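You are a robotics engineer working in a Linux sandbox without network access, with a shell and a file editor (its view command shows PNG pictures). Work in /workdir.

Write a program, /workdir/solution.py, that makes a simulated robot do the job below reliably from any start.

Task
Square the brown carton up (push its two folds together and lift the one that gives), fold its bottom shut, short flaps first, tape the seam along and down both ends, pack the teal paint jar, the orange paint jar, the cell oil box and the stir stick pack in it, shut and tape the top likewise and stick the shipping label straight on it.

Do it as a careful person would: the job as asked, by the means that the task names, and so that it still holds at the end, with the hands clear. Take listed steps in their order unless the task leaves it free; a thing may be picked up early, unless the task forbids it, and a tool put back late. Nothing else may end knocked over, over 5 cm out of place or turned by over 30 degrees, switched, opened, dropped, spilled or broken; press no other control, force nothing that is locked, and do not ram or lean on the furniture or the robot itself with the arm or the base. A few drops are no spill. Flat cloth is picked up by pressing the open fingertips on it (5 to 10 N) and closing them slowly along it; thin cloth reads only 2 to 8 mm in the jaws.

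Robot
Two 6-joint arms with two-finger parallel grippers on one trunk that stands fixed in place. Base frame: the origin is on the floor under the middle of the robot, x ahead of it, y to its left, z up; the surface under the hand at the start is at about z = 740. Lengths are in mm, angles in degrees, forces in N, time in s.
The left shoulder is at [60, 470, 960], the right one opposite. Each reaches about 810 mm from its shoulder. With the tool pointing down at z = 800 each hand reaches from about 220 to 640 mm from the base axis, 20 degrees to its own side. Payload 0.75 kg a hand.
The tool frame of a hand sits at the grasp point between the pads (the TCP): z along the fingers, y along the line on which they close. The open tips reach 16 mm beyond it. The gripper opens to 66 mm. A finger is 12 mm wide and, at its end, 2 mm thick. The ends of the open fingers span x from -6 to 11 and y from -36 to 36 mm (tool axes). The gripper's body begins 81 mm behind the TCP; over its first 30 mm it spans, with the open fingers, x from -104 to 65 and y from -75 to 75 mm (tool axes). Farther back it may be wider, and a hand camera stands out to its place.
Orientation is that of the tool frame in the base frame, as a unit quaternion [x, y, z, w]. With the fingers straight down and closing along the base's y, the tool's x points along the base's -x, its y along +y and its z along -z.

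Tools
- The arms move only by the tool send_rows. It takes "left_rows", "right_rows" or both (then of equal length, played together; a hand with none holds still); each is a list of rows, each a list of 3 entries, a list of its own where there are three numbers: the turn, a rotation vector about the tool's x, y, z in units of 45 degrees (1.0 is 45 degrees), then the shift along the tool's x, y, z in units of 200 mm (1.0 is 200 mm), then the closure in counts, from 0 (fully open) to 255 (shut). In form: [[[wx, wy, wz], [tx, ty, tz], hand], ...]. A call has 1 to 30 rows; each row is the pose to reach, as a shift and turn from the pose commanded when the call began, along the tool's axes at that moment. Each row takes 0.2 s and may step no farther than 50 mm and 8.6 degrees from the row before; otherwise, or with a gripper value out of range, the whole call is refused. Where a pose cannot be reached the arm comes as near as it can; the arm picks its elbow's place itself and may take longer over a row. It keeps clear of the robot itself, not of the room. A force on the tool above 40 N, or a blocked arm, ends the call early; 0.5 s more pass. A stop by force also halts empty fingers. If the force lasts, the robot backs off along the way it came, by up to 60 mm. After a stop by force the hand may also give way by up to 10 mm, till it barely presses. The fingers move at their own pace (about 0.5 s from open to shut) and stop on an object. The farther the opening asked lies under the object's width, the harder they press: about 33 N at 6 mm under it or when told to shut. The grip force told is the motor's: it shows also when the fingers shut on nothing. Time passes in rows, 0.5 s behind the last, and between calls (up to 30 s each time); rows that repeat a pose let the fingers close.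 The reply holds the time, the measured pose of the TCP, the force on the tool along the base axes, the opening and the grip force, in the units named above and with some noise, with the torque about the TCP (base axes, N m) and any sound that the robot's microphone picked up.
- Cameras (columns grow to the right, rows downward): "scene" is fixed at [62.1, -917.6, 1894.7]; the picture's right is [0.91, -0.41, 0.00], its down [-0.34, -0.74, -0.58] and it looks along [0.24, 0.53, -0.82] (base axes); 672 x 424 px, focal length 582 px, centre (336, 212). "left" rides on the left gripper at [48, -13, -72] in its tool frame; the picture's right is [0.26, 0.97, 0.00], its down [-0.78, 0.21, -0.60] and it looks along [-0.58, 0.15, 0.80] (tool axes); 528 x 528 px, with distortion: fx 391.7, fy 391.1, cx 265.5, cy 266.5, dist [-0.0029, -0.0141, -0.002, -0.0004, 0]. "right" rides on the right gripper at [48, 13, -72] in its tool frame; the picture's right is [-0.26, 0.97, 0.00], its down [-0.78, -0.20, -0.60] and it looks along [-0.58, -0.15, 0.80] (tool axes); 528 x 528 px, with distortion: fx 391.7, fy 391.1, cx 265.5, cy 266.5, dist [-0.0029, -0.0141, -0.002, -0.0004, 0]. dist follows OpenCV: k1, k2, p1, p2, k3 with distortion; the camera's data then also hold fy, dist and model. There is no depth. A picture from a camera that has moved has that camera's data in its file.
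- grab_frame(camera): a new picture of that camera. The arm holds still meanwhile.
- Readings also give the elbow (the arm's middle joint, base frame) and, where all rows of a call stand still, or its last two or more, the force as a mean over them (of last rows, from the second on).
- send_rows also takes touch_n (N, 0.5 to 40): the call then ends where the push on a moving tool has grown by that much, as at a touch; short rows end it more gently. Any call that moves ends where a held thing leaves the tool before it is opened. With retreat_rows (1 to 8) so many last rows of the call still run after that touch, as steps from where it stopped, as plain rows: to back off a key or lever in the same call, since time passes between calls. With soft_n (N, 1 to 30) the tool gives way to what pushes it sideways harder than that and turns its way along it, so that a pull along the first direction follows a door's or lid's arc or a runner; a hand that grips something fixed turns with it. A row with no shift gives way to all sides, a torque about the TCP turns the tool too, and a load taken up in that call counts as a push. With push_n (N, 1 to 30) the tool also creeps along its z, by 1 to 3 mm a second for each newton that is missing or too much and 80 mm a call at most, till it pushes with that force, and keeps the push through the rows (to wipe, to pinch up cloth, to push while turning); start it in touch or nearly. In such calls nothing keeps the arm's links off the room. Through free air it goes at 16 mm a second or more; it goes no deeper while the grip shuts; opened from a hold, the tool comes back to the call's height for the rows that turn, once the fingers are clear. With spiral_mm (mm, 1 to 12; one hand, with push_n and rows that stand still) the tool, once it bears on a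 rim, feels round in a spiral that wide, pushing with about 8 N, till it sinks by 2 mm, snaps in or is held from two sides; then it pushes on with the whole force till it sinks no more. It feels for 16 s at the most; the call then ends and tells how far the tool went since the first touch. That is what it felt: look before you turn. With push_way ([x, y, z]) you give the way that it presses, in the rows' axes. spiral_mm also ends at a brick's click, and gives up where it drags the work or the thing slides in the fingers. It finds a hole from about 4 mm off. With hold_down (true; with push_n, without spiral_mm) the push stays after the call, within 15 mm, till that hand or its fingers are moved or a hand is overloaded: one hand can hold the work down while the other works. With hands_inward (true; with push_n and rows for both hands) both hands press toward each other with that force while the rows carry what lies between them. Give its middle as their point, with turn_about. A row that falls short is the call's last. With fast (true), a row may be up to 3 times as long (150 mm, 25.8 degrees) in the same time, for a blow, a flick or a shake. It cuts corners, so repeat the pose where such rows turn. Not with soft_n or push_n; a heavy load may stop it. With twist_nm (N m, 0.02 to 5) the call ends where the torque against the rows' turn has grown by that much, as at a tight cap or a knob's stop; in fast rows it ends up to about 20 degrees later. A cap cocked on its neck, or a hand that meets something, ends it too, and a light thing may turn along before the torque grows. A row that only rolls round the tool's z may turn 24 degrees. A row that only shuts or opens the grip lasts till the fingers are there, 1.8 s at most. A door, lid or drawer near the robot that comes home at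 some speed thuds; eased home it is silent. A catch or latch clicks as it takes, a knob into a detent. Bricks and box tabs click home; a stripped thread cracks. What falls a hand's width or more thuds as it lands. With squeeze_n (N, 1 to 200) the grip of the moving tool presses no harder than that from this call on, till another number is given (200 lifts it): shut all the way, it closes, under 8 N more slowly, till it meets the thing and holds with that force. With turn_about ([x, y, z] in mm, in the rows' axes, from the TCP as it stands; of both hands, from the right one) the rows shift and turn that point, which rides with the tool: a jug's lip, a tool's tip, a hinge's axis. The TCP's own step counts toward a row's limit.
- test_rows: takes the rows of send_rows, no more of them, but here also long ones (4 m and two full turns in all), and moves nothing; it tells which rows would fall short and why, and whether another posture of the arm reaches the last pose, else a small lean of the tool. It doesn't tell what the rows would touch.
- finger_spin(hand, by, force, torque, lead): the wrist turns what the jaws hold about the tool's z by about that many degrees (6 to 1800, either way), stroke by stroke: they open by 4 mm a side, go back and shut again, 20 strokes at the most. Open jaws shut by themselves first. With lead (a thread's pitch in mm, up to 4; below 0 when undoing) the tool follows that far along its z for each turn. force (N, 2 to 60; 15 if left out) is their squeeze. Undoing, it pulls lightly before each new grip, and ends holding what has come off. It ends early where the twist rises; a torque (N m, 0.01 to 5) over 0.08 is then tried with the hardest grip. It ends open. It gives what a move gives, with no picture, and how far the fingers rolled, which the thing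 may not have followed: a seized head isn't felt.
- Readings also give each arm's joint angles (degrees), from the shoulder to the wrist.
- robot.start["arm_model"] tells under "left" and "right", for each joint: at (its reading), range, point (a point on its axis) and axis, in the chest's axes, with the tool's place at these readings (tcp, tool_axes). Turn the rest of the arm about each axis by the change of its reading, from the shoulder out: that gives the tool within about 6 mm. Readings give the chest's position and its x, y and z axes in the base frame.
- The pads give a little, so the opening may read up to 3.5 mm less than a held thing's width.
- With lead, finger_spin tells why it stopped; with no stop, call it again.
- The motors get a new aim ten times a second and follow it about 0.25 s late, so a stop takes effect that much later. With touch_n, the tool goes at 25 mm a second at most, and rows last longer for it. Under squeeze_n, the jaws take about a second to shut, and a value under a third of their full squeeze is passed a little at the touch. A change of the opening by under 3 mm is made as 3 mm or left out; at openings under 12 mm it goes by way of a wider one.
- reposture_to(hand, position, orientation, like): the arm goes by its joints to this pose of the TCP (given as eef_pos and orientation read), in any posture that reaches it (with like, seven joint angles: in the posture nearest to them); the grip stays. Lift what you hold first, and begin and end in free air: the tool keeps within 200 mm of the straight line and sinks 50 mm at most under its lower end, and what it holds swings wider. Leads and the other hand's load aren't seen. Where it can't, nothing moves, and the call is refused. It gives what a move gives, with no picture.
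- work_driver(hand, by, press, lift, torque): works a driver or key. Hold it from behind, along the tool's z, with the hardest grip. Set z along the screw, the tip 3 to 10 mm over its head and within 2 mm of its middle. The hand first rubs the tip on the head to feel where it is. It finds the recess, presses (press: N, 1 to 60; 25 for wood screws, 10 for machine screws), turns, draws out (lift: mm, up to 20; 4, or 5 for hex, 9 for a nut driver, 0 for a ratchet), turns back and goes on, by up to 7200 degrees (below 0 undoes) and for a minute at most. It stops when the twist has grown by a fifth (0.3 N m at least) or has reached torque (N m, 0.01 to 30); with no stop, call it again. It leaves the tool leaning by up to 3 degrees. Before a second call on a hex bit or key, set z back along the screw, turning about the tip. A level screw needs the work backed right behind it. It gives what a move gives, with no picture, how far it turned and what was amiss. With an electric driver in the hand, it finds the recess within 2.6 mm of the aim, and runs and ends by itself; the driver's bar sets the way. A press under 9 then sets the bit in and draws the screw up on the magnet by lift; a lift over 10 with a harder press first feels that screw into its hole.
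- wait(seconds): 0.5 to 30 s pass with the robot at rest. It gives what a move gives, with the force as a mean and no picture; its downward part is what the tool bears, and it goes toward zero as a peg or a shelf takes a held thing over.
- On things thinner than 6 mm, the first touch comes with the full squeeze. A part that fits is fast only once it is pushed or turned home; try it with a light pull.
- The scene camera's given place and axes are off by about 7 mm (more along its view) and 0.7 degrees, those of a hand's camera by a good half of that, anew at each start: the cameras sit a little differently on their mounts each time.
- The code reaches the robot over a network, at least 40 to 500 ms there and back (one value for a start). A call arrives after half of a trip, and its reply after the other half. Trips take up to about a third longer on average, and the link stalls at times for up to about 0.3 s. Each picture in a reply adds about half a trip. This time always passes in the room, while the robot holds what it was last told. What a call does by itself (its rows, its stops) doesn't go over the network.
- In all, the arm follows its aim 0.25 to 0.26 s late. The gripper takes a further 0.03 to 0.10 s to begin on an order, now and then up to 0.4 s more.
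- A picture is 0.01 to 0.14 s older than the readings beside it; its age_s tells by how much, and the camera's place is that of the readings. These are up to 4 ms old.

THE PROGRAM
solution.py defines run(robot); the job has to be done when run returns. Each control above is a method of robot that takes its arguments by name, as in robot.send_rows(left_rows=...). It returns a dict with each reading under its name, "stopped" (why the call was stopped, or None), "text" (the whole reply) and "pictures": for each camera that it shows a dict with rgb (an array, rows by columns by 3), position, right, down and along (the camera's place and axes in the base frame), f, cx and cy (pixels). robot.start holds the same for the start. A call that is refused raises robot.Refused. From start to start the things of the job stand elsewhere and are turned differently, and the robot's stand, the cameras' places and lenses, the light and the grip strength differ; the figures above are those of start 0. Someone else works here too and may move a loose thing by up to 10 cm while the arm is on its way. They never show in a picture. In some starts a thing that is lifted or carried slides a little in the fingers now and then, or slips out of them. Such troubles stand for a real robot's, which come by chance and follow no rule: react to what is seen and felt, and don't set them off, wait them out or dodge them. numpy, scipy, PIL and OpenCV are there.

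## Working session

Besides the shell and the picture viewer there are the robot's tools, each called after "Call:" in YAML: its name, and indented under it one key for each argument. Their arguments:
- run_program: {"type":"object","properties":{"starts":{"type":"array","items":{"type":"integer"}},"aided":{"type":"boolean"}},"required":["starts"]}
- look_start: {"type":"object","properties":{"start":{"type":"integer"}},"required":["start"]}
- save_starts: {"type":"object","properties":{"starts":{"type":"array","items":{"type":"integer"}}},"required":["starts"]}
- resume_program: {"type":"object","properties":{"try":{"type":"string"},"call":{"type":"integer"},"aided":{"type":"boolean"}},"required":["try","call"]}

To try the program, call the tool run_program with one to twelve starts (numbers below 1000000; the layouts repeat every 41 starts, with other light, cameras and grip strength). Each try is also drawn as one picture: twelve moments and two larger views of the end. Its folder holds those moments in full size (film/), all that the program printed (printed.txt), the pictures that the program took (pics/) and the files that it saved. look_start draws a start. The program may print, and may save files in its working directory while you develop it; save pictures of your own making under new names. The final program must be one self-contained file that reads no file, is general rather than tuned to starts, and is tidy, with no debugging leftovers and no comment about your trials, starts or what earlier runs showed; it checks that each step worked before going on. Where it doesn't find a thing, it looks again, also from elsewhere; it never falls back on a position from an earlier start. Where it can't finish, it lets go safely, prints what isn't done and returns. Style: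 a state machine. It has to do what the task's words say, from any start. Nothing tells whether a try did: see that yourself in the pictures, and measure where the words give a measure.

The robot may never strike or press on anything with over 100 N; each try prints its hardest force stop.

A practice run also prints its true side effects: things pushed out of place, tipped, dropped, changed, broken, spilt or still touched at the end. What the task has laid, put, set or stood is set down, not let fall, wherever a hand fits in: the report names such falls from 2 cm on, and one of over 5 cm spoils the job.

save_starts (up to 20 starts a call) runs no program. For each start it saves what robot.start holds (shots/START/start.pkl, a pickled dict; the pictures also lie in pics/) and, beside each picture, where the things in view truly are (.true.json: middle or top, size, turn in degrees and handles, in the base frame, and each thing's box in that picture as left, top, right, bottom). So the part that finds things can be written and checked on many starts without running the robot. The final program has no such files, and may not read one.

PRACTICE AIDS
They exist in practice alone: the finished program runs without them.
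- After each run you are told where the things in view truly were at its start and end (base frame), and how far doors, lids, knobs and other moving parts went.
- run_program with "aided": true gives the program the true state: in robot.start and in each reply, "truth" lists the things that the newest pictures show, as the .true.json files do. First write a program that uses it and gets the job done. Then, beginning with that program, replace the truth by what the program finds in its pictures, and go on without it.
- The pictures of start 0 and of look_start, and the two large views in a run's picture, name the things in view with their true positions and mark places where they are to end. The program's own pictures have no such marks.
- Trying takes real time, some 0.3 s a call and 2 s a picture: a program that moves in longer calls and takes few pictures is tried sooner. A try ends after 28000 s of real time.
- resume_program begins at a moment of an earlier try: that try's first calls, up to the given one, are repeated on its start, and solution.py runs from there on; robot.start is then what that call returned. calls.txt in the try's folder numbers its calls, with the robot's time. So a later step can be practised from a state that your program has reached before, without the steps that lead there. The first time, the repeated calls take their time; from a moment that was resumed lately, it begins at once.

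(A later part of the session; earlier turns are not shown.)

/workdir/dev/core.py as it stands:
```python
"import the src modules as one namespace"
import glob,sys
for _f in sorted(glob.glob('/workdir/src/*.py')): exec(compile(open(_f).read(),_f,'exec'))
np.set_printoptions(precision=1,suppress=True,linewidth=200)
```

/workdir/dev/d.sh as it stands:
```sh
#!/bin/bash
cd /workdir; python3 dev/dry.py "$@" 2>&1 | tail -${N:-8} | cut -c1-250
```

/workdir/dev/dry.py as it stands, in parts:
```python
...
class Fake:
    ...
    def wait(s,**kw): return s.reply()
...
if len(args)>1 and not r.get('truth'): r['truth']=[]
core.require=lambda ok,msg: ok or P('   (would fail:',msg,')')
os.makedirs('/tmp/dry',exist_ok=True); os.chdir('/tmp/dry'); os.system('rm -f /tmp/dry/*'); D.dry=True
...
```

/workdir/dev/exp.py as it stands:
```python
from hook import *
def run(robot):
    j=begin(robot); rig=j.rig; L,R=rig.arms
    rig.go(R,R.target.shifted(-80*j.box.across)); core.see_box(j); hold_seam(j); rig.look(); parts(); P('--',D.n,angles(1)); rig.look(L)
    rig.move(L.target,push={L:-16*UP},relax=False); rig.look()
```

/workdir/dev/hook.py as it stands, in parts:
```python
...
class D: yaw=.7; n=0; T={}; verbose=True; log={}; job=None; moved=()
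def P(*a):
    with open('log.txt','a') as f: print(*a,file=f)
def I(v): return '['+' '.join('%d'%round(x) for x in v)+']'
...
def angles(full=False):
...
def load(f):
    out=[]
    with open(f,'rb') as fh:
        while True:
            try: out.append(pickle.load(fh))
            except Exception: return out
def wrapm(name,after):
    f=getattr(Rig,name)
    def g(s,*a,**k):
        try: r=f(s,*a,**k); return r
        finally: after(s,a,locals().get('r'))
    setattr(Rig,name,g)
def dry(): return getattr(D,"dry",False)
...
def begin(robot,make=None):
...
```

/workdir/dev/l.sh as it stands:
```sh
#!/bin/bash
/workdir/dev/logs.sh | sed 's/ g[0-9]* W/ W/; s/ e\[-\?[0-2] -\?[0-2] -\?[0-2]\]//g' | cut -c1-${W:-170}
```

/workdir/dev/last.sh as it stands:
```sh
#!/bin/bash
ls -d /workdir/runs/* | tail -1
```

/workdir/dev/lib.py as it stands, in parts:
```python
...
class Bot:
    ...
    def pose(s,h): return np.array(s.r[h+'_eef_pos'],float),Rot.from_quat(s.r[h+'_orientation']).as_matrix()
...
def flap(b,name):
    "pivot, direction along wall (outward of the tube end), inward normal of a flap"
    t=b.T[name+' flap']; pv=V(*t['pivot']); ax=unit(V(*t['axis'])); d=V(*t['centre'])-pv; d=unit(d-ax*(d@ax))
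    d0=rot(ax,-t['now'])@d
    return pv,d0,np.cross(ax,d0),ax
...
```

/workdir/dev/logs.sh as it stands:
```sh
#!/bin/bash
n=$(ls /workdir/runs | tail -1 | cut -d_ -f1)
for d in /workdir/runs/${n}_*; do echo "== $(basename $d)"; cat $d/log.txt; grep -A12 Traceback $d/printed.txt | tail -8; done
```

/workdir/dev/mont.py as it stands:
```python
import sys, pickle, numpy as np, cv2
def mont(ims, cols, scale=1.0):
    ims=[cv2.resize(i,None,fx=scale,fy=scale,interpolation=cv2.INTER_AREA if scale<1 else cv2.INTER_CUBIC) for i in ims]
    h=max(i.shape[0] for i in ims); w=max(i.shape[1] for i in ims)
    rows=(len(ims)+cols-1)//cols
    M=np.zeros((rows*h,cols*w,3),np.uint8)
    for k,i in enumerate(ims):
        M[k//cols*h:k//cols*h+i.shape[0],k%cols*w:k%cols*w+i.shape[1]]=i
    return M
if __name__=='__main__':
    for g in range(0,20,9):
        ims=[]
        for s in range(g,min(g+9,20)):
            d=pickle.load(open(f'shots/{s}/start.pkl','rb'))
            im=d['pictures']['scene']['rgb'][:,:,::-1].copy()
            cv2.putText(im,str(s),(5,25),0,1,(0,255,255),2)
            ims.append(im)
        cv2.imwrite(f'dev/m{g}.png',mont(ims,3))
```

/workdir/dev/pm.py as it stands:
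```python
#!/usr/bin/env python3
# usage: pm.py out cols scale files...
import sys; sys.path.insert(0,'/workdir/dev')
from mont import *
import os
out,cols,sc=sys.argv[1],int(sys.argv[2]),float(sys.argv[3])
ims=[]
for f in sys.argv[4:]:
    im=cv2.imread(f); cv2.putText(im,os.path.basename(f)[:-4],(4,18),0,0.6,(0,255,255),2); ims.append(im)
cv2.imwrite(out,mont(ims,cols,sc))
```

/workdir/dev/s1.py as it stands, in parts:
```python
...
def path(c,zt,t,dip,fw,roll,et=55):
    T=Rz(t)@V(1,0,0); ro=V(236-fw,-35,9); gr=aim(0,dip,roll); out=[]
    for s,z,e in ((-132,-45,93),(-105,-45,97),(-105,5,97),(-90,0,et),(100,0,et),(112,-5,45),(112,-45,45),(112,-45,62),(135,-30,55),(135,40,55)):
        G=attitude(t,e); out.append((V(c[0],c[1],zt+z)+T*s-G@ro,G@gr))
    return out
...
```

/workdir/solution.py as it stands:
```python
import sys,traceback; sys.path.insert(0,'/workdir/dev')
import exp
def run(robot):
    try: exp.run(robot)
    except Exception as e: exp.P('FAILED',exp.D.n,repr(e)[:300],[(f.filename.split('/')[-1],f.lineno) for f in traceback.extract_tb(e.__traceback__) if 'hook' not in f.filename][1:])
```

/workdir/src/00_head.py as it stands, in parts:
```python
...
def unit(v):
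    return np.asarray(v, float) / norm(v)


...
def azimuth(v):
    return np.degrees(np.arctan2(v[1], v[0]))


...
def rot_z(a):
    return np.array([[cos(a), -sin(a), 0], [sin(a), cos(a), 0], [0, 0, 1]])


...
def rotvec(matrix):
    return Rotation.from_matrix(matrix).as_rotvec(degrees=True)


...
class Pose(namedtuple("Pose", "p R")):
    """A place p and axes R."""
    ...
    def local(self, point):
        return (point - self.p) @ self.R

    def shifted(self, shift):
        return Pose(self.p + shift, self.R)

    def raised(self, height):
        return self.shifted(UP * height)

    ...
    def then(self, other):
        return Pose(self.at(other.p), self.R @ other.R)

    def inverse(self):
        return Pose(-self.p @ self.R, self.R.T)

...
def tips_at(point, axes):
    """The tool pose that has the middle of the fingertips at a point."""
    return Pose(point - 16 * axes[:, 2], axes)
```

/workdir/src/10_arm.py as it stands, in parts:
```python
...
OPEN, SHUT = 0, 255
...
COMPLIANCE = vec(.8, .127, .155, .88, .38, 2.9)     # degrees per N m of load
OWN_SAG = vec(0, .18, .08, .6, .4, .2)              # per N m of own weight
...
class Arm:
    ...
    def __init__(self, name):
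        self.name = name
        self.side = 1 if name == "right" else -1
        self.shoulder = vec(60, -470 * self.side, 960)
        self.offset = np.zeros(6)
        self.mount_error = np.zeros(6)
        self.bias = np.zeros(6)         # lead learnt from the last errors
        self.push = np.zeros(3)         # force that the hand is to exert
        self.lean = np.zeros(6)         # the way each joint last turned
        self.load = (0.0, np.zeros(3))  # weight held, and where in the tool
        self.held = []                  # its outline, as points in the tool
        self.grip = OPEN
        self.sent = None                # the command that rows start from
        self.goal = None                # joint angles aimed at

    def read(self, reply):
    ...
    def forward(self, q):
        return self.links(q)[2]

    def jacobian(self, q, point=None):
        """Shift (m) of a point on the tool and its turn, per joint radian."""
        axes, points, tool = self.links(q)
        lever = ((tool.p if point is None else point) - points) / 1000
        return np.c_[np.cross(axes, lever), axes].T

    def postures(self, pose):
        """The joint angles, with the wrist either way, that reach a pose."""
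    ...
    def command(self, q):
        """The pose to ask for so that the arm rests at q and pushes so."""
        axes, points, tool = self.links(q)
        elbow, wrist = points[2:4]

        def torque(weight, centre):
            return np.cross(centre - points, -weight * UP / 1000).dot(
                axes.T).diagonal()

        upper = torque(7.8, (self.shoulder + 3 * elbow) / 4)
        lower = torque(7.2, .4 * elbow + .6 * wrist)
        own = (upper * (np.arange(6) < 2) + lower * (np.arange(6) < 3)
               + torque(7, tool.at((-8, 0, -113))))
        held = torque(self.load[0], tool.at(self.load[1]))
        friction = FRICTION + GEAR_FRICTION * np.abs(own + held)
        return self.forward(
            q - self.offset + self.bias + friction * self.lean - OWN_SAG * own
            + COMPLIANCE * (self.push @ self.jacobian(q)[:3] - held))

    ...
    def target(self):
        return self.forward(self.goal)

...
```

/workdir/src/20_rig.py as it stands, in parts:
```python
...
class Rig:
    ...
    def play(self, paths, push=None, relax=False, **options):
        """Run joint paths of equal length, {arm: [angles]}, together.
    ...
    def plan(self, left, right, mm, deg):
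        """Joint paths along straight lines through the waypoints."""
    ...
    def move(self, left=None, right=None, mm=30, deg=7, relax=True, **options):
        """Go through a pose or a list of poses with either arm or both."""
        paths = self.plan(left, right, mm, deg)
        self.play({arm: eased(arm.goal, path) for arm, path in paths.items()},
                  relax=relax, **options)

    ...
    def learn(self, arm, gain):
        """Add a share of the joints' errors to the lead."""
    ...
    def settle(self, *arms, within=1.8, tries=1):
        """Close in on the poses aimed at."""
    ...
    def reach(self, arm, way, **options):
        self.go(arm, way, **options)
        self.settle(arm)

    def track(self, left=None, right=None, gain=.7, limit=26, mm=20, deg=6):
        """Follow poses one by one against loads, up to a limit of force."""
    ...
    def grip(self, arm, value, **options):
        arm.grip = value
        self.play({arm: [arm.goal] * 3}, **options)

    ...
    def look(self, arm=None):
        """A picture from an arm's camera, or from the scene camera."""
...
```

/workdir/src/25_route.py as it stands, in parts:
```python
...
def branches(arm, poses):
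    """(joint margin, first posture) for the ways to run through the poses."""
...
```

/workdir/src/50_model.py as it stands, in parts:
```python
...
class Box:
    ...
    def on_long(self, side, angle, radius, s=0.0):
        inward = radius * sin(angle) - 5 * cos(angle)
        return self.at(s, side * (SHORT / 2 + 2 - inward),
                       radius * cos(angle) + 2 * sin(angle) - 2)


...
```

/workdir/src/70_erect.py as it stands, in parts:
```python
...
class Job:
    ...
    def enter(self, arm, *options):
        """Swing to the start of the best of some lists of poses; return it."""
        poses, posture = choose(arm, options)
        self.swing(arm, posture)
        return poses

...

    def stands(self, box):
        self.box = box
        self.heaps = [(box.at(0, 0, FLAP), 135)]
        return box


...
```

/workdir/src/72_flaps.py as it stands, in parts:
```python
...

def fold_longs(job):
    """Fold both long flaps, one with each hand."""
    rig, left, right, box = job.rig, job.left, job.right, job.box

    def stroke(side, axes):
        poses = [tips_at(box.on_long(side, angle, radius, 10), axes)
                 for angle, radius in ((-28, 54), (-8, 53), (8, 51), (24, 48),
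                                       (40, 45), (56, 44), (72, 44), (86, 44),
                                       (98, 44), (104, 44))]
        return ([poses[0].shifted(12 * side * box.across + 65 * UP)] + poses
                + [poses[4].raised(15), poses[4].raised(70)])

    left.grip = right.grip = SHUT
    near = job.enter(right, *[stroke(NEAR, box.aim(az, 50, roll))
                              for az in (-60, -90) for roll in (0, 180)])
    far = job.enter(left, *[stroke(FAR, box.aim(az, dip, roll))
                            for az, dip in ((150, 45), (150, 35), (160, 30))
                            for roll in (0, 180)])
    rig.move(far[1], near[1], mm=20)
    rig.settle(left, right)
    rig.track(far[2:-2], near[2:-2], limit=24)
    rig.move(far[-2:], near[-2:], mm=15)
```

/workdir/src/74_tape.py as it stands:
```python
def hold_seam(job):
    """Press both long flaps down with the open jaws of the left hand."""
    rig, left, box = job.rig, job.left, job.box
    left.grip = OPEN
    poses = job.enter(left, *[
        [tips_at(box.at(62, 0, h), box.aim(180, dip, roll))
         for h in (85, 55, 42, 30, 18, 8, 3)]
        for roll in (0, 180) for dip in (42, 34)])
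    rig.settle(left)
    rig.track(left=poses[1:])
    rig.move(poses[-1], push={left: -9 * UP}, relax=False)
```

```bash
cd /workdir && python3 - <<'E'
import json,glob
seen=0
for s in range(41):
  for f in glob.glob(f'/workdir/shots/{s}/pics/*.true.json'):
    for t in json.load(open(f))['things']:
      if 'gun' in t['name'] or 'tape' in t['name']:
        seen+=1
        if seen<4: print(f,t)
print(seen)
E
grep -n "takegun" runs/05*/solution.py runs/048*/solution.py | cut -c1-220; grep -h "tape gun" runs/05[0-2]*/looks.jsonl | head -1 | cut -c1-100; sed -n 1,60p src/30_calib.py; cat dev/layouts.py
```

```text
0
runs/050_start7/solution.py:19:    takegun(b,V(358,-578,777),-12)
runs/051_start7/solution.py:17:    takegun(b,V(358,-578,777),-12)
{"n": 197, "cam": "scene", "r": {"t": 373.1, "left_eef_pos": [308.1, 38.5, 1053.1], "left_orientatio
# ---------------------------------------------------------------- cameras

def camera_pose(picture):
    u, _, v = np.linalg.svd(np.c_[picture["right"], picture["down"],
                                  picture["along"]])
    return Pose(vec(*picture["position"]), u @ v)


class View:
    """A picture with its camera's pose (x right, y down, z along)."""

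    def __init__(self, picture, arm):
        self.rgb = np.ascontiguousarray(picture["rgb"], np.uint8)
        self.arm = arm
        self.lens = np.array([[picture["f"], 0, picture["cx"]],
                              [0, picture.get("fy", picture["f"]),
                               picture["cy"]], [0, 0, 1]])
        self.dist = np.array(picture.get("dist", np.zeros(5)), float)
        self.pose = self.mount = camera_pose(picture)
        if arm:
            self.mount = arm.mount
            self.raw = arm.nearby(arm.q - arm.offset,
                                  self.pose.then(arm.mount.inverse()))

    def correct(self, errors):
        """Set the pose for the joints' offsets and the mount's errors."""
        shift, tilt = errors[-6:-3], errors[-3:]
        self.pose = self.mount.then(Pose(shift, turn(tilt)))
        if self.arm:
            self.q = self.raw + errors[:6]
            self.tool = self.arm.forward(self.q)
            self.pose = self.tool.then(self.pose)

    def twists(self):
        """The camera's shift (mm) and turn (rad) per unit of each error."""
        by_mount = np.kron(np.diag([1, np.radians(1)]), self.pose.R)
        if not self.arm:
            return by_mount
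        by_joint = self.arm.jacobian(self.q, self.pose.p) * np.radians(
            np.repeat([1000, 1], 3))[:, None]
        return np.c_[by_joint, by_mount]

    def flat(self, pixels):
        """Undistorted picture coordinates at unit depth."""
        return cv2.undistortPoints(np.reshape(pixels, (-1, 1, 2)).astype(float),
                                   self.lens, self.dist).reshape(-1, 2)

    def rays(self, flat):
        rays = np.c_[flat, np.ones(len(flat))] @ self.pose.R.T
        return rays / norm(rays, axis=1, keepdims=True)

    def pixels(self, points):
        """Where points show; NaN for those far outside the picture."""
        local = self.pose.local(points)
        flat = local[..., :2] / np.maximum(local[..., 2:], 1e-3)
        flat[np.abs(flat).max(-1) > .9] = np.nan
        x, y = np.moveaxis(flat, -1, 0)
        k1, k2, p1, p2, k3 = self.dist
        r2 = x * x + y * y
        radial = 1 + r2 * (k1 + r2 * (k2 + r2 * k3))
import json,glob,sys,cv2
sys.path.insert(0,'/workdir/dev')
from kin import *
def layout(s):
    T={}
    for s2 in (s+41,s):
      for f in glob.glob(f'/workdir/shots/{s2}/pics/*.true.json'):
        T.update({t['name']:t for t in json.load(open(f))['things']})
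    return T
if __name__=='__main__':
  from mont import mont
  ims=[]; k=.19
  px=lambda p:(int((500-p[1])*k),int((760-p[0])*k))
  for s in range(41):
    T=layout(s); im=np.full((int(760*k),int(1300*k),3),255,np.uint8)
    def rect(c,sz,yaw,col): cv2.fillPoly(im,[np.array([px(V(c[0],c[1],0)+Rz(yaw)@V(i*sz[0]/2,j*sz[1]/2,0)) for i,j in((1,1),(1,-1),(-1,-1),(-1,1))])],col)
    for n,col in (('order board',(170,210,230)),('label feeder',(120,120,120)),('teal paint jar',(140,140,0)),('orange paint jar',(0,140,255)),('cell oil box',(140,0,140)),('stir stick pack',(0,220,240)),('red tape gun',(0,0,255))):
        if n in T: rect(T[n]['centre'],T[n]['size'],T[n]['yaw'],col)
    if 'brown carton inside' in T:
        t=T['brown carton inside']; y=t['yaw']; c=V(*t['top'])+Rz(y)@V(75,44.5,0); rect(c,(360,251),y,(60,110,160))
    cv2.line(im,px((220,500)),px((220,-800)),(0,0,0))
    for y,r,c in((470,770,(255,0,0)),(470,580,(0,160,0)),(-470,580,(0,0,255))): cv2.circle(im,px((60,y)),int(r*k),c,1)
    cv2.putText(im,str(s),(3,14),0,.5,(0,0,0)); cv2.rectangle(im,(0,0),im.shape[1::-1],(0,0,0),2); ims.append(im)
  cv2.imwrite('/tmp/m.png',mont(ims,7,1))
```

```bash
cd /workdir && python3 - <<'E'
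s=open('src/72_flaps.py').read()
a=s.index("def fold_longs(job):")
s=s[:a]+'''def fold_longs(job):
    """Fold both long flaps, one with each hand."""
    rig, left, right, box = job.rig, job.left, job.right, job.box

    def stroke(side, axes):
        poses = [tips_at(box.on_long(side, angle, radius, 10), axes)
                 for angle, radius in ((-28, 54), (-8, 53), (8, 51), (24, 48),
                                       (40, 45), (56, 44), (72, 45), (86, 47),
                                       (98, 47))]
        return ([poses[0].shifted(12 * side * box.across + 65 * UP)] + poses
                + [poses[4].raised(15), poses[4].raised(70)])

    left.grip = right.grip = SHUT
    near = job.enter(right, *[stroke(NEAR, box.aim(az, 50, roll))
                              for az in (-60, -90) for roll in (0, 180)])
    far = job.enter(left, *[stroke(FAR, box.aim(az, dip, roll))
                            for az, dip in ((150, 45), (150, 35), (160, 30))
                            for roll in (0, 180)])
    rig.move(far[1], near[1], mm=20)
    rig.settle(left, right)
    rig.track(far[2:7], near[2:7], limit=24)
    rig.move(far[7], near[7], mm=6)
    rig.track(far[8:-2], near[8:-2], limit=24)
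    rig.move(far[-2:], near[-2:], mm=15)


'''
open('src/72_flaps.py','w').write(s)
s=open('src/10_arm.py').read()
s=s.replace('''        self.push = np.zeros(3)         # force that the hand is to exert
''','''        self.push = np.zeros(3)         # force that the hand is to exert
        self.pusher = np.zeros(3)       # the point in the tool that exerts it
''')
s=s.replace('''        return self.forward(
            q - self.offset + self.bias + friction * self.lean - OWN_SAG * own
            + COMPLIANCE * (self.push @ self.jacobian(q)[:3] - held))''','''        pushing = self.push @ self.jacobian(q, tool.at(self.pusher))[:3]
        return self.forward(
            q - self.offset + self.bias + friction * self.lean - OWN_SAG * own
            + COMPLIANCE * (pushing - held))''')
open('src/10_arm.py','w').write(s)
s=open('src/70_erect.py').read()
s=s.replace('''    def stands(self, box):''','''    def watch(self, arm, point, distance, *all_axes):
        """Take a picture with the point a little above the fingertips."""
        def facing(axes):
            camera = Pose(np.zeros(3), axes).then(arm.mount)
            sight = camera.R @ unit((0, -.22, 1))
            return [Pose(point - distance * sight - camera.p, axes)]

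        self.enter(arm, *map(facing, all_axes))
        return self.rig.look(arm)

    def stands(self, box):''')
open('src/70_erect.py','w').write(s)
E
cat >> src/74_tape.py <<'E'
ROLLER = vec(236, -35, 0)       # in the gun's axes, from its handle's middle
BITE = vec(40, 0, -4)


def take_gun(job):
    rig, right = job.rig, job.right
    gun = see_gun(job)
    right.grip = OPEN
    poses = job.enter(right, *[
        [bite.raised(110), bite.raised(22), bite]
        for off in (0, 5, -5, 10, -10)
        for bite in [gun.then(Pose(BITE, aim(off, 55, 180)))]])
    rig.reach(right, poses[1], mm=20)
    rig.track(right=[poses[2].raised(8), poses[2]])
    rig.grip(right, SHUT)
    job.gun_home = poses[2]
    rig.go(right, poses[0], mm=12)


E
cat >> dev/hook.py <<'E'
def t_gun(job):
    job.right.grip=OPEN; job.watch(job.right,vec(430,-600,770),330,*[aim(az,60,180) for az in (-20,0,-40)])
    t=D.T['red tape gun']; P({k:v for k,v in t.items()}); return Pose(rot_z(D.yaw)@vec(*t['handles'][0]),rot_z(t['yaw']))
core.see_gun=t_gun
E
cat > dev/exp.py <<'E'
from hook import *
def run(robot):
    j=begin(robot); rig=j.rig; L,R=rig.arms
    take_gun(j); rig.wait(1); P(R.force,R.gap); rig.look(R); P(D.T['red tape gun']); P(R.pose.p,azimuth(R.pose.R[:,2]),R.pose.R); rig.look()
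E
python3 - <<'E'
import re
s=open('/workdir/dev/dry.py').read()
s=s.replace("core.require=","hook.FAKEGUN=dict(name='red tape gun',handles=[[358,-578,777]],yaw=-12,centre=[453,-581,770],n=0,fixed=1)\ncore.require=")
open('/workdir/dev/dry.py','w').write(s)
s=open('/workdir/dev/hook.py').read()
s=s.replace("    t=D.T['red tape gun']; P(","    if dry(): D.T['red tape gun']=FAKEGUN\n    t=D.T['red tape gun']; P(")
open('/workdir/dev/hook.py','w').write(s)
E
dev/d.sh 072_start7 198
```

```text
dry end 209
```

Call:
resume_program:
  try: "072_start7"
  call: 198
  aided: true

```text
start 7: the program ran to its end; ended at 397 s after 12 calls; force stops 0; side effects: kit box back bottom is still touched; kit box front bottom is still touched; kit gun is still touched; picture: runs/073_start7/film.png
truly, at the start (base frame, mm): brown carton middle [393.0, -88.0, 742.0], turned -87.0 degrees; teal paint jar middle [440.0, 258.0, 769.0], turned -91.0 degrees; brown carton inside top [349.0, -90.0, 818.0], turned -87.0 degrees; orange paint jar middle [438.0, 158.0, 769.0], turned -91.0 degrees; cell oil box middle [341.0, 275.0, 766.0], turned -91.0 degrees; stir stick pack middle [339.0, 172.0, 761.0], turned -91.0 degrees; shipping label middle [576.0, 122.0, 815.0], turned -91.0 degrees; order board middle [384.0, 209.0, 744.0], turned -91.0 degrees; brown carton left bottom flap middle [307.0, -62.0, 748.0], turned to 0.0 degrees (shut 90.0, open 0.0); brown carton front bottom flap middle [305.0, -92.0, 742.0], turned to 0.0 degrees (shut 90.0, open 0.0); brown carton left wall middle [392.0, -58.0, 748.0], turned to 2.0 degrees (shut 90.0, open 0.0); brown carton back bottom flap middle [312.0, -242.0, 751.0], turned to 0.0 degrees (shut 90.0,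 open 0.0); brown carton back wall middle [401.0, -238.0, 751.0], turned to 178.0 degrees (shut 90.0, open 0.0); brown carton left top flap middle [477.0, -53.0, 748.0], turned to 0.0 degrees (shut 90.0, open 0.0); brown carton front top flap middle [482.0, -83.0, 742.0], turned to 0.0 degrees (shut 90.0, open 0.0); brown carton right bottom flap middle [318.0, -272.0, 744.0], turned to -0.0 degrees (shut 90.0, open 0.0)
truly, at the end (base frame, mm): brown carton middle [340.0, -183.0, 866.0], turned -34.0 degrees; teal paint jar middle [440.0, 258.0, 769.0], turned -91.0 degrees; brown carton inside top [383.0, -119.0, 911.0], turned -34.0 degrees; orange paint jar middle [438.0, 158.0, 769.0], turned -91.0 degrees; cell oil box middle [341.0, 275.0, 766.0], turned -91.0 degrees; stir stick pack middle [339.0, 172.0, 761.0], turned -91.0 degrees; shipping label middle [576.0, 122.0, 815.0], turned -91.0 degrees; brown carton left bottom flap middle [326.0, -80.0, 911.0], turned to 92.9 degrees (shut 90.0, open 0.0); brown carton left wall middle [294.0, -59.0, 866.0], turned to 90.1 degrees (shut 90.0, open 0.0); red tape gun middle [447.0, -566.0, 866.0], turned -1.0 degrees; brown carton back bottom flap middle [404.0, -86.0, 917.0], turned to 90.3 degrees (shut 90.0, open 0.0); brown carton front bottom flap middle [361.0, -151.0, 917.0], turned to 90.3 degrees (shut 90.0, open 0.0); brown carton back wall middle [425.0, -55.0, 866.0], turned to 89.9 degrees (shut 90.0, open 0.0); brown carton right bottom flap middle [440.0, -157.0, 913.0], turned to 90.0 degrees (shut 90.0, open 0.0); tape gun board middle [452.0, -590.0, 744.0], turned -104.0 degrees; brown carton left top flap middle [294.0, -59.0, 781.0], turned to 0.0 degrees (shut 90.0, open 0.0)
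truly, parts that move: brown carton left bottom flap turns from 90 (shut) to 0 (open) degrees: 0 at the start, 0 to 92.9 on the way, 92.9 at the end; brown carton front bottom flap turns from 90 (shut) to 0 (open) degrees: 0 at the start, 0 to 90.3 on the way, 90.3 at the end; brown carton left wall turns from 90 (shut) to 0 (open) degrees: 2 at the start, 2 to 90.4 on the way, 90.1 at the end; brown carton back bottom flap turns from 90 (shut) to 0 (open) degrees: 0 at the start, 0 to 90.3 on the way, 90.3 at the end; brown carton back wall turns from 90 (shut) to 0 (open) degrees: 178 at the start, 89.6 to 178 on the way, 89.9 at the end; brown carton left top flap turns from 90 (shut) to 0 (open) degrees: 0 at the start, 0 to 0 on the way, 0 at the end; brown carton front top flap turns from 90 (shut) to 0 (open) degrees: 0 at the start, 0 to 1 on the way, 0.9 at the end; brown carton right bottom flap turns from 90 (shut) to 0 (open) degrees: -0 at the start, -0 to 90 on the way, 90 at the end
```

```bash
cd /workdir && W=600 dev/l.sh; python3 dev/pm.py dev/a.png 3 .9 $(dev/last.sh)/L*.png
```

```text
== 073_start7
resumed from /workdir/runs/072_start7/states.bin 198 dist 0.4
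#199 r [389 -594 997] F[4 0 3] W90 B:92,90,90,90
{'name': 'red tape gun', 'centre': [np.float64(460.06426994146335), np.float64(-575.4223383943556), np.float64(777.0)], 'size': [307.0, 125.0, 58.0], 'yaw': -11.3, 'tilt': 0, 'foot_top_z': [748.0, 806.0], 'handles': [[358.0, -578.0, 777.0]], 'fixed': 1, 'n': 200}
#201 r [412 -581 868] F[1 0 2] W90 B:92,90,90,90
#202 r [411 -580 780] e[-3 2 -1] F[1 2 1] W90 B:92,90,90,90
#203 r [413 -581 782] F[-3 3 3] W90 B:92,90,90,90
#204 r [413 -582 768] F[-4 2 4] W90 B:92,90,90,90
#205 r [413 -583 761] F[-4 1 4] W90 B:92,90,90,90
#206 r [414 -584 761] F[-5 2 5] W90 B:92,90,90,90
#207 r [409 -578 864] e[-4 3 -6] F[1 0 -10] W90 B:92,90,90,90
[ 1.6  0.2 -9.3] 21.8
{'name': 'red tape gun', 'centre': [np.float64(453.88146271097196), np.float64(-560.4967598544604), np.float64(866.0)], 'size': [307.0, 125.0, 58.0], 'yaw': -0.30000000000000004, 'tilt': 18, 'foot_top_z': [791.0, 941.0], 'handles': [[358.0, -582.0, 895.0]], 'fixed': 1, 'n': 209}
[ 400.  -578.4  876.9] -0.35013144998150725 [[ 0.8 -0.   0.6]
 [-0.  -1.  -0. ]
 [ 0.6 -0.  -0.8]]
```

View /workdir/dev/a.png

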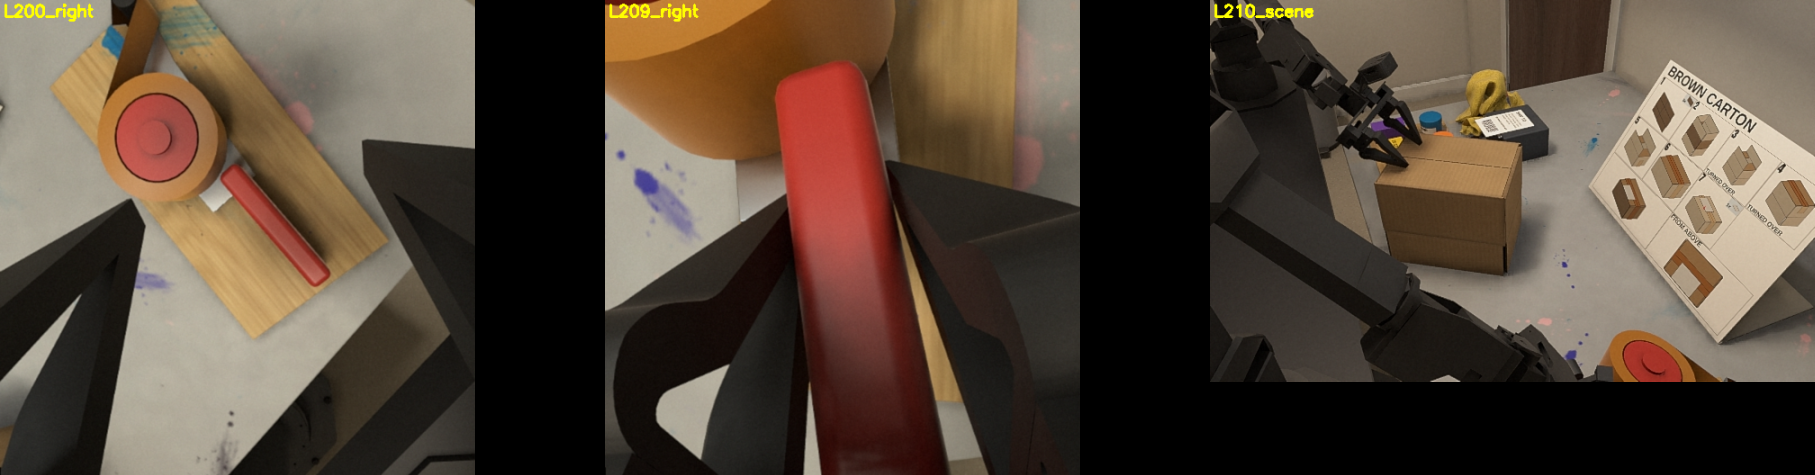

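```bash
cd /workdir && python3 - <<'E'
s=open('src/74_tape.py').read()
s=s.replace('''BITE = vec(40, 0, -4)
''','''BITE = vec(40, 0, -4)
GRIP = Pose(vec(39, 0, -6), aim(0, 37, 180))    # once the gun has drooped
GUN_OUTLINE = [(x, y, z) for z in (-29, 29) for x, y in (
    (248, -35), (236, -47), (189, 25), (173, 64), (134, 80), (95, 64))]
''')
s=s.replace('''    rig.go(right, poses[0], mm=12)
''','''    right.load = (4.3, GRIP.local(vec(115, 10, 0)))
    right.held = list(GRIP.local(vec(*GUN_OUTLINE)))
    right.pusher = GRIP.local(ROLLER)
    rig.go(right, poses[0], mm=12)


def rolling(box, s, h, slope, lag=0):
    """The hand's pose that has the roller over the seam and the handle rising
    ahead by a slope, when the gun yields in the grip by the angle lag."""
    def axes(angle):
        down = -cos(angle) * box.along - sin(angle) * UP
        return np.c_[down, np.cross(down, box.across), -box.across]

    return Pose(box.at(s, 0, h) - axes(slope) @ (ROLLER - GRIP.p),
                axes(slope + lag) @ GRIP.R)
''')
open('src/74_tape.py','w').write(s)
E
cat >> dev/hook.py <<'E'
def gunlog():
    j=D.job; t=D.T.get('red tape gun'); R=j.right
    if not t or t['n']!=D.n or not R.held: return ''
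    hd=rot_z(D.yaw)@vec(*t['handles'][0]); d=unit(vec(*t['centre'])-hd); G0=R.pose.R@GRIP.R.T
    gz=unit(G0[:,2]-d*(d@G0[:,2])); G=np.c_[d,np.cross(gz,d),gz]@rot_z(-12.6); r=hd+G@ROLLER; b=j.box; A=np.c_[b.along,b.across,UP]
    return ' roller'+I((r-b.centre)@A)+' e%.0f'%np.degrees(np.arctan2(-G[2,0],-G[:,0]@b.along))+' turn%s'%rotvec(G0.T@G)[1:].round(1)+' bite'+I((R.pose.p-hd)@G)+' F'+I(R.force@A)+' g%.1f'%R.gap
def after_play2(s,a,r):
    if getattr(D,'gun',0): P(f'#{D.n}',gunlog(),' '.join(f"{m.name[0]} e{I((m.tips-m.target.at((0,0,16)))@np.c_[D.job.box.along,D.job.box.across,UP])}" for m in a[0]),angles())
wrapm('play',after_play2)
E
cat > dev/exp.py <<'E'
from hook import *
def run(robot):
    j=begin(robot); rig=j.rig; L,R=rig.arms
    R.load = (4.3, GRIP.local(vec(115, 10, 0))); R.held = list(GRIP.local(vec(*GUN_OUTLINE))); R.pusher = GRIP.local(ROLLER)
    b=j.box; j.heaps=[(b.centre,135)]
    far=[rolling(b,*k) for k in ((-170,-45,93),(-120,0,93),(-100,12,60),(100,12,45),(122,-50,42),(122,-50,70))]
    P(branches(R,far))
    j.enter(R,[rolling(b,-190,60,93)]+far); rig.look(); D.verbose=False; D.gun=1; rig.settle(R)
    for e in (93,80,65,50,35,50,65,80,93,105,93): rig.go(R,rolling(b,-230,60,e),mm=15,deg=4)
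E
dev/d.sh 073_start7 208; cat /tmp/dry/log.txt | head -5; grep -n "" runs/073_start7/calls.txt | tail -4
```

```text
FAILED 208 Trouble("out of the right arm's reach") [('exp.py', 8), ('70_erect.py', 23), ('25_route.py', 41)]
dry end 208
resumed from /workdir/runs/073_start7/states.bin 208 dist 0.0
[(np.float64(43.37195035716687), array([ 17.1,  22.2,  65.2,  27. ,  66.3, -43.8]))]
FAILED 208 Trouble("out of the right arm's reach") [('exp.py', 8), ('70_erect.py', 23), ('25_route.py', 41)]
207:207 394.8 s send_rows
208:208 396.4 s wait
209:209 396.6 s grab_frame
210:210 396.9 s grab_frame
```

```bash
cd /workdir && cat > /tmp/t.py <<'E'
import sys; sys.path.insert(0,'/workdir/dev')
from hook import *
R=Arm('right')
for top in (ON_FLAPS,ON_BOTTOM):
  b=Box(380,-118,148,top)
  for k in ((-190,60,93),(-190,20,93),(-170,30,80),(-170,-45,93),(-120,-45,100),(-120,0,100),(-100,12,70),(0,12,55),(100,12,45),(122,-50,38),(122,-50,70)):
    p=rolling(b,*k); print(k,I(p.p),[I(q) for q in R.postures(p)],'wrist',I(p.at((0,0,-200))))
E
python3 /tmp/t.py
```

```text
(-190, 60, 93) [583 -238 1174] [] wrist [526 -344 1333]
(-190, 20, 93) [583 -238 1134] ['[15 30 40 26 83 -39]', '[15 30 40 -154 -83 141]'] wrist [526 -344 1293]
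(-170, 30, 80) [528 -203 1149] ['[25 14 63 13 67 -37]', '[25 14 63 -167 -67 143]'] wrist [440 -291 1306]
(-170, -45, 93) [566 -227 1069] ['[17 22 65 28 67 -45]', '[17 22 65 -152 -67 135]'] wrist [509 -333 1228]
(-120, -45, 100) [543 -213 1062] ['[18 21 69 32 69 -43]', '[18 21 69 -148 -69 137]'] wrist [503 -330 1219]
(-120, 0, 100) [543 -213 1107] ['[18 22 59 31 76 -38]', '[18 22 59 -149 -76 142]'] wrist [503 -330 1264]
(-100, 12, 70) [439 -148 1128] ['[43 1 85 -8 53 -20]'] wrist [329 -221 1278]
(0, 12, 55) [312 -68 1112] ['[72 1 92 -43 60 16]', '[72 1 92 137 -60 -164]'] wrist [170 -122 1243]
(100, 12, 45) [201 1 1095] ['[92 14 82 -56 77 29]', '[92 14 82 124 -77 -151]'] wrist [42 -41 1208]
(122, -50, 38) [166 23 1018] ['[98 24 84 -63 78 39]', '[98 24 84 117 -78 -141]'] wrist [-4 -13 1116]
(122, -50, 70) [250 -30 1066] ['[78 4 94 -34 55 26]', '[78 4 94 146 -55 -154]'] wrist [140 -103 1216]
(-190, 60, 93) [583 -238 1101] ['[15 27 52 27 76 -43]', '[15 27 52 -153 -76 137]'] wrist [526 -344 1261]
(-190, 20, 93) [583 -238 1061] ['[15 25 62 28 68 -47]', '[15 25 62 -152 -68 133]'] wrist [526 -344 1221]
(-170, 30, 80) [528 -203 1077] ['[25 12 79 15 53 -41]', '[25 12 79 -165 -53 139]'] wrist [440 -291 1234]
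(-170, -45, 93) [566 -227 996] ['[17 23 77 31 56 -53]', '[17 23 77 -149 -56 127]'] wrist [509 -333 1156]
(-120, -45, 100) [543 -213 989] ['[18 23 80 36 58 -51]', '[18 23 80 -144 -58 129]'] wrist [503 -330 1147]
(-120, 0, 100) [543 -213 1034] ['[18 21 73 33 64 -46]', '[18 21 73 -147 -64 134]'] wrist [503 -330 1192]
(-100, 12, 70) [439 -148 1056] ['[43 2 98 -10 39 -17]', '[43 2 98 170 -39 163]'] wrist [329 -221 1206]
(0, 12, 55) [312 -68 1040] ['[72 3 103 -50 51 28]', '[72 3 103 130 -51 -152]'] wrist [170 -122 1171]
(100, 12, 45) [201 1 1023] ['[92 17 92 -59 70 40]', '[92 17 92 121 -70 -140]'] wrist [42 -41 1135]
(122, -50, 38) [166 23 945] ['[98 30 90 -65 73 50]', '[98 30 90 115 -73 -130]'] wrist [-4 -13 1044]
(122, -50, 70) [250 -30 994] ['[78 7 104 -41 45 36]', '[78 7 104 139 -45 -144]'] wrist [140 -103 1144]
```

```bash
cd /workdir && cat > dev/exp.py <<'E'
from hook import *
def run(robot):
    j=begin(robot); rig=j.rig; L,R=rig.arms
    R.load = (4.3, GRIP.local(vec(115, 10, 0))); R.held = list(GRIP.local(vec(*GUN_OUTLINE))); R.pusher = GRIP.local(ROLLER)
    b=j.box; j.heaps=[(b.centre,135)]
    far=[rolling(b,*k) for k in ((-160,-45,93),(-120,0,93),(-100,12,60),(100,12,45),(122,-50,42),(122,-50,70))]
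    j.enter(R,[rolling(b,-165,10,93)]+far); rig.look(); D.verbose=False; D.gun=1; rig.settle(R)
    for s,h,e in ((-170,10,93),(-190,10,80),(-220,10,65),(-270,30,50),(-300,50,35),(-270,30,50),(-220,10,65),(-190,10,80),(-170,10,93),(-150,10,103),(-165,10,93)): rig.go(R,rolling(b,s,h,e),mm=15,deg=4)
    for k in ((100,60,45),(125,0,38),(125,-50,38)):
        st=R.sent.inverse().then(rolling(b,*k)); P(robot.test_rows(right_rows=[[(rotvec(st.R)/45).tolist(),(st.p/200).tolist(),255]])['text'] if not dry() else '')
E
dev/d.sh 073_start7 208
```

```text
dry end 221
```

Call:
resume_program:
  try: "073_start7"
  call: 208
  aided: true

```text
start 7: the program ran to its end; ended at 427 s after 17 calls; force stops 0; side effects: kit box back bottom is still touched; kit box front bottom is still touched; kit gun is still touched; picture: runs/074_start7/film.png
truly, at the start (base frame, mm): brown carton middle [393.0, -88.0, 742.0], turned -87.0 degrees; teal paint jar middle [440.0, 258.0, 769.0], turned -91.0 degrees; brown carton inside top [349.0, -90.0, 818.0], turned -87.0 degrees; orange paint jar middle [438.0, 158.0, 769.0], turned -91.0 degrees; cell oil box middle [341.0, 275.0, 766.0], turned -91.0 degrees; stir stick pack middle [339.0, 172.0, 761.0], turned -91.0 degrees; shipping label middle [576.0, 122.0, 815.0], turned -91.0 degrees; order board middle [384.0, 209.0, 744.0], turned -91.0 degrees; brown carton left bottom flap middle [307.0, -62.0, 748.0], turned to 0.0 degrees (shut 90.0, open 0.0); brown carton front bottom flap middle [305.0, -92.0, 742.0], turned to 0.0 degrees (shut 90.0, open 0.0); brown carton left wall middle [392.0, -58.0, 748.0], turned to 2.0 degrees (shut 90.0, open 0.0); brown carton back bottom flap middle [312.0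, -242.0, 751.0], turned to 0.0 degrees (shut 90.0, open 0.0); brown carton back wall middle [401.0, -238.0, 751.0], turned to 178.0 degrees (shut 90.0, open 0.0); brown carton left top flap middle [477.0, -53.0, 748.0], turned to 0.0 degrees (shut 90.0, open 0.0); brown carton front top flap middle [482.0, -83.0, 742.0], turned to 0.0 degrees (shut 90.0, open 0.0); brown carton right bottom flap middle [318.0, -272.0, 744.0], turned to -0.0 degrees (shut 90.0, open 0.0)
truly, at the end (base frame, mm): brown carton middle [340.0, -183.0, 866.0], turned -34.0 degrees; teal paint jar middle [440.0, 258.0, 769.0], turned -91.0 degrees; brown carton inside top [383.0, -119.0, 911.0], turned -34.0 degrees; orange paint jar middle [438.0, 158.0, 769.0], turned -91.0 degrees; cell oil box middle [341.0, 275.0, 766.0], turned -91.0 degrees; stir stick pack middle [339.0, 172.0, 761.0], turned -91.0 degrees; shipping label middle [576.0, 122.0, 815.0], turned -91.0 degrees; brown carton left bottom flap middle [326.0, -80.0, 911.0], turned to 92.9 degrees (shut 90.0, open 0.0); brown carton left wall middle [294.0, -59.0, 866.0], turned to 90.1 degrees (shut 90.0, open 0.0); red tape gun middle [566.0, -244.0, 1066.0], turned 166.0 degrees; brown carton back bottom flap middle [404.0, -86.0, 917.0], turned to 90.3 degrees (shut 90.0, open 0.0); brown carton front bottom flap middle [361.0, -151.0, 917.0], turned to 90.3 degrees (shut 90.0, open 0.0); brown carton right bottom flap middle [440.0, -157.0, 913.0], turned to 90.0 degrees (shut 90.0, open 0.0); brown carton left top flap middle [294.0, -59.0, 781.0], turned to 0.0 degrees (shut 90.0, open 0.0); brown carton front top flap middle [341.0, -182.0, 778.0], turned to 0.9 degrees (shut 90.0, open 0.0); brown carton right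 wall middle [472.0, -178.0, 866.0], turned to 90.1 degrees (shut 90.0, open 0.0)
truly, parts that move: brown carton left bottom flap turns from 90 (shut) to 0 (open) degrees: 0 at the start, 0 to 92.9 on the way, 92.9 at the end; brown carton front bottom flap turns from 90 (shut) to 0 (open) degrees: 0 at the start, 0 to 90.3 on the way, 90.3 at the end; brown carton left wall turns from 90 (shut) to 0 (open) degrees: 2 at the start, 2 to 90.1 on the way, 90.1 at the end; brown carton back bottom flap turns from 90 (shut) to 0 (open) degrees: 0 at the start, 0 to 90.3 on the way, 90.3 at the end; brown carton back wall turns from 90 (shut) to 0 (open) degrees: 178 at the start, 178 to 178 on the way, 178 at the end; brown carton left top flap turns from 90 (shut) to 0 (open) degrees: 0 at the start, 0 to 0 on the way, 0 at the end; brown carton front top flap turns from 90 (shut) to 0 (open) degrees: 0 at the start, 0 to 0.9 on the way, 0.9 at the end; brown carton right bottom flap turns from 90 (shut) to 0 (open) degrees: -0 at the start, -0 to 90 on the way, 90 at the end
```

```bash
cd /workdir && W=300 dev/l.sh
```

```text
== 074_start7
resumed from /workdir/runs/073_start7/states.bin 208 dist 0.1
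#209 r [568 -216 1107] e[0 0 -3] F[-13 -6 -11] W90 B:92,90,90,90
#211  roller[-154 -3 10] e95 turn[-0.4 -1.9] bite[38 5 -6] F[6 -8 -9] g21.8 r W90 B:92,90,90,90
#212  roller[-159 -4 10] e95 turn[-0.8 -1.4] bite[38 4 -6] F[6 -6 -9] g21.8 r W90 B:92,90,90,90
#213  roller[-178 -4 7] e82 turn[-0.8 -1.7] bite[39 4 -6] F[-10 14 2] g21.8 r e[0 -1 -3] W90 B:92,90,90,90
#214  roller[-208 -4 6] e68 turn[-0.7 -2.2] bite[40 4 -6] F[-6 12 0] g21.8 r W90 B:92,90,90,90
#215  roller[-260 -2 22] e52 turn[-0.5 -1.7] bite[41 3 -6] F[-4 10 -1] g21.8 r e[-1 0 -4] W90 B:92,90,90,90
#216  roller[-291 -4 39] e37 turn[-0.7 -1.8] bite[41 2 -6] F[-3 12 -2] g21.8 r e[0 -1 -5] W90 B:92,90,90,90
#217  roller[-256 -1 20] e53 turn[-0.3 -2.2] bite[40 3 -6] F[4 -10 -9] g21.8 r e[3 0 -4] W90 B:92,90,90,90
#218  roller[-205 -3 3] e68 turn[-0.8 -2.2] bite[39 4 -6] F[5 -10 -10] g21.8 r e[2 1 -4] W90 B:92,90,90,90
#219  roller[-176 -2 8] e82 turn[-0.7 -1.6] bite[39 4 -6] F[9 -11 -10] g21.8 r W90 B:92,90,90,90
#220  roller[-157 -2 9] e95 turn[-0.4 -1.8] bite[38 5 -6] F[11 -10 -12] g21.8 r W90 B:92,90,90,90
#221  roller[-135 -1 12] e105 turn[-0.3 -2.2] bite[37 5 -7] F[11 -12 -11] g21.8 r e[3 0 0] W90 B:92,90,90,90
#222  roller[-153 -3 10] e95 turn[-0.7 -2. ] bite[38 4 -6] F[-12 15 3] g21.8 r W90 B:92,90,90,90
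every row is in reach
right hand would fall short: row 1 (row 1: the arm would meet the other arm; short by 91.0 mm and 10.0 degrees; no clear posture reaches the last pose from here)
right hand would fall short: row 1 (row 1: the arm would meet the other arm; short by 148.0 mm and 16.0 degrees; no clear posture reaches the last pose from here)
```

```bash
cd /workdir && sed -i 's/rot_z(-12.6)/rot_z(-10.2)/' dev/hook.py && cat >> src/74_tape.py <<'E'


def roll_along(job, keys):
    """Lead the roller through keys: s, h, slope, lag, the lean of the surface's
    normal toward the left end, and the force."""
    rig, right, box = job.rig, job.right, job.box
    for s, h, slope, lag, lean, force in keys:
        normal = sin(lean) * box.along + cos(lean) * UP
        rig.play(rig.plan(None, rolling(box, s, h, slope, lag), 6, 2.5),
                 push={right: -force * normal})
        rig.learn(right, .35)


def hold_beside(job):
    """Move the left hand off the seam and press on the far flap."""
    rig, left, box = job.rig, job.left, job.box
    roll = 0 if left.target.R[2, 0] < 0 else 180
    beside = tips_at(box.at(15, 56, 3), box.aim(115, 34, roll))
    rig.go(left, [left.target.raised(30),
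                  left.target.raised(35).shifted(75 * box.across),
                  beside.raised(30)], mm=15)
    rig.settle(left)
    rig.go(left, beside, mm=8, relax=False, push={left: -14 * UP})


NEAR_END = ((-121, -48, 93, 1, -90, 1), (-120, -48, 93, 7, -90, 4),
            (-120, -32, 93, 7, -90, 4), (-120, -16, 93, 7, -90, 4),
            (-120, -3, 92, 7, -90, 4), (-118, 4, 85, 7, -65, 4),
            (-114, 8, 77, 7, -40, 5), (-109, 11, 71, 7, -15, 7),
            (-98, 11, 68, 6, 0, 9), (-78, 11, 66, 6, 0, 9),
            (-55, 11, 64, 6, 0, 9))
ALONG = ((-25, 11, 60, 6, 0, 9), (5, 11, 56, 6, 0, 8), (35, 11, 52, 6, 0, 8),
         (65, 11, 48, 6, 0, 7), (90, 11, 45, 6, 0, 7))
FAR_END = ((103, 11, 43, 5, 0, 7), (111, 10, 42, 3, 20, 7),
           (116, 6, 42, 0, 45, 7), (119, 1, 42, -3, 70, 6),
           (120, -8, 42, -6, 90, 5), (120, -22, 42, -7, 90, 5),
           (120, -36, 42, -7, 90, 5), (120, -50, 42, -7, 90, 5))
E
cat > dev/exp.py <<'E'
from hook import *
def run(robot):
    j=begin(robot); rig=j.rig; L,R=rig.arms; b=j.box; rig.look(); D.verbose=False; D.gun=1; D.inside=True
    rig.reach(R,rolling(b,-138,-48,93),mm=12)
    roll_along(j,NEAR_END); rig.look(); hold_beside(j); rig.look(); roll_along(j,ALONG); rig.look()
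    for k in FAR_END: roll_along(j,[k])
    rig.look(); rig.look(L)
E
dev/d.sh 074_start7 222
```

```text
dry end 255
```

Call:
resume_program:
  try: "074_start7"
  call: 222
  aided: true

```text
start 7: the program ran to its end; ended at 477 s after 34 calls; force stops 0; side effects: kit box back is still touched; kit box back bottom is still touched; kit gun is still touched; picture: runs/075_start7/film.png
truly, at the start (base frame, mm): brown carton middle [393.0, -88.0, 742.0], turned -87.0 degrees; teal paint jar middle [440.0, 258.0, 769.0], turned -91.0 degrees; brown carton inside top [349.0, -90.0, 818.0], turned -87.0 degrees; orange paint jar middle [438.0, 158.0, 769.0], turned -91.0 degrees; cell oil box middle [341.0, 275.0, 766.0], turned -91.0 degrees; stir stick pack middle [339.0, 172.0, 761.0], turned -91.0 degrees; shipping label middle [576.0, 122.0, 815.0], turned -91.0 degrees; order board middle [384.0, 209.0, 744.0], turned -91.0 degrees; brown carton left bottom flap middle [307.0, -62.0, 748.0], turned to 0.0 degrees (shut 90.0, open 0.0); brown carton front bottom flap middle [305.0, -92.0, 742.0], turned to 0.0 degrees (shut 90.0, open 0.0); brown carton left wall middle [392.0, -58.0, 748.0], turned to 2.0 degrees (shut 90.0, open 0.0); brown carton back bottom flap middle [312.0, -242.0, 751.0], turned to 0.0 degrees (shut 90.0, open 0.0); brown carton back wall middle [401.0, -238.0, 751.0], turned to 178.0 degrees (shut 90.0, open 0.0); brown carton left top flap middle [477.0, -53.0, 748.0], turned to 0.0 degrees (shut 90.0, open 0.0); brown carton front top flap middle [482.0, -83.0, 742.0], turned to 0.0 degrees (shut 90.0, open 0.0); brown carton right bottom flap middle [318.0, -272.0, 744.0], turned to -0.0 degrees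 (shut 90.0, open 0.0)
truly, at the end (base frame, mm): brown carton middle [358.0, -194.0, 866.0], turned -32.0 degrees; teal paint jar middle [440.0, 258.0, 769.0], turned -91.0 degrees; brown carton inside top [399.0, -129.0, 911.0], turned -32.0 degrees; orange paint jar middle [438.0, 158.0, 769.0], turned -91.0 degrees; cell oil box middle [341.0, 275.0, 766.0], turned -91.0 degrees; stir stick pack middle [339.0, 172.0, 761.0], turned -91.0 degrees; shipping label middle [576.0, 122.0, 815.0], turned -91.0 degrees; brown carton back bottom flap middle [420.0, -96.0, 917.0], turned to 90.4 degrees (shut 90.0, open 0.0); brown carton back wall middle [440.0, -64.0, 866.0], turned to 90.0 degrees (shut 90.0, open 0.0); brown carton left bottom flap middle [341.0, -92.0, 911.0], turned to 92.9 degrees (shut 90.0, open 0.0); red tape gun middle [216.0, -7.0, 1030.0], turned -34.0 degrees; brown carton left wall middle [309.0, -72.0, 866.0], turned to 90.0 degrees (shut 90.0, open 0.0); brown carton front bottom flap middle [378.0, -162.0, 917.0], turned to 90.3 degrees (shut 90.0, open 0.0); brown carton right bottom flap middle [457.0, -166.0, 913.0], turned to 90.7 degrees (shut 90.0, open 0.0); brown carton right wall middle [489.0, -186.0, 866.0], turned to 90.0 degrees (shut 90.0, open 0.0); brown carton left top flap middle [309.0, -72.0, 782.0], turned to 0.0 degrees (shut 90.0, open 0.0)
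truly, parts that move: brown carton left bottom flap turns from 90 (shut) to 0 (open) degrees: 0 at the start, 0 to 92.9 on the way, 92.9 at the end; brown carton front bottom flap turns from 90 (shut) to 0 (open) degrees: 0 at the start, 0 to 90.3 on the way, 90.3 at the end; brown carton left wall turns from 90 (shut) to 0 (open) degrees: 2 at the start, 2 to 90.1 on the way, 90 at the end; brown carton back bottom flap turns from 90 (shut) to 0 (open) degrees: 0 at the start, 0 to 90.4 on the way, 90.4 at the end; brown carton back wall turns from 90 (shut) to 0 (open) degrees: 178 at the start, 90 to 178 on the way, 90 at the end; brown carton left top flap turns from 90 (shut) to 0 (open) degrees: 0 at the start, 0 to 0 on the way, 0 at the end; brown carton front top flap turns from 90 (shut) to 0 (open) degrees: 0 at the start, 0 to 0.9 on the way, 0.9 at the end; brown carton right bottom flap turns from 90 (shut) to 0 (open) degrees: -0 at the start, -0 to 90.7 on the way, 90.7 at the end
```

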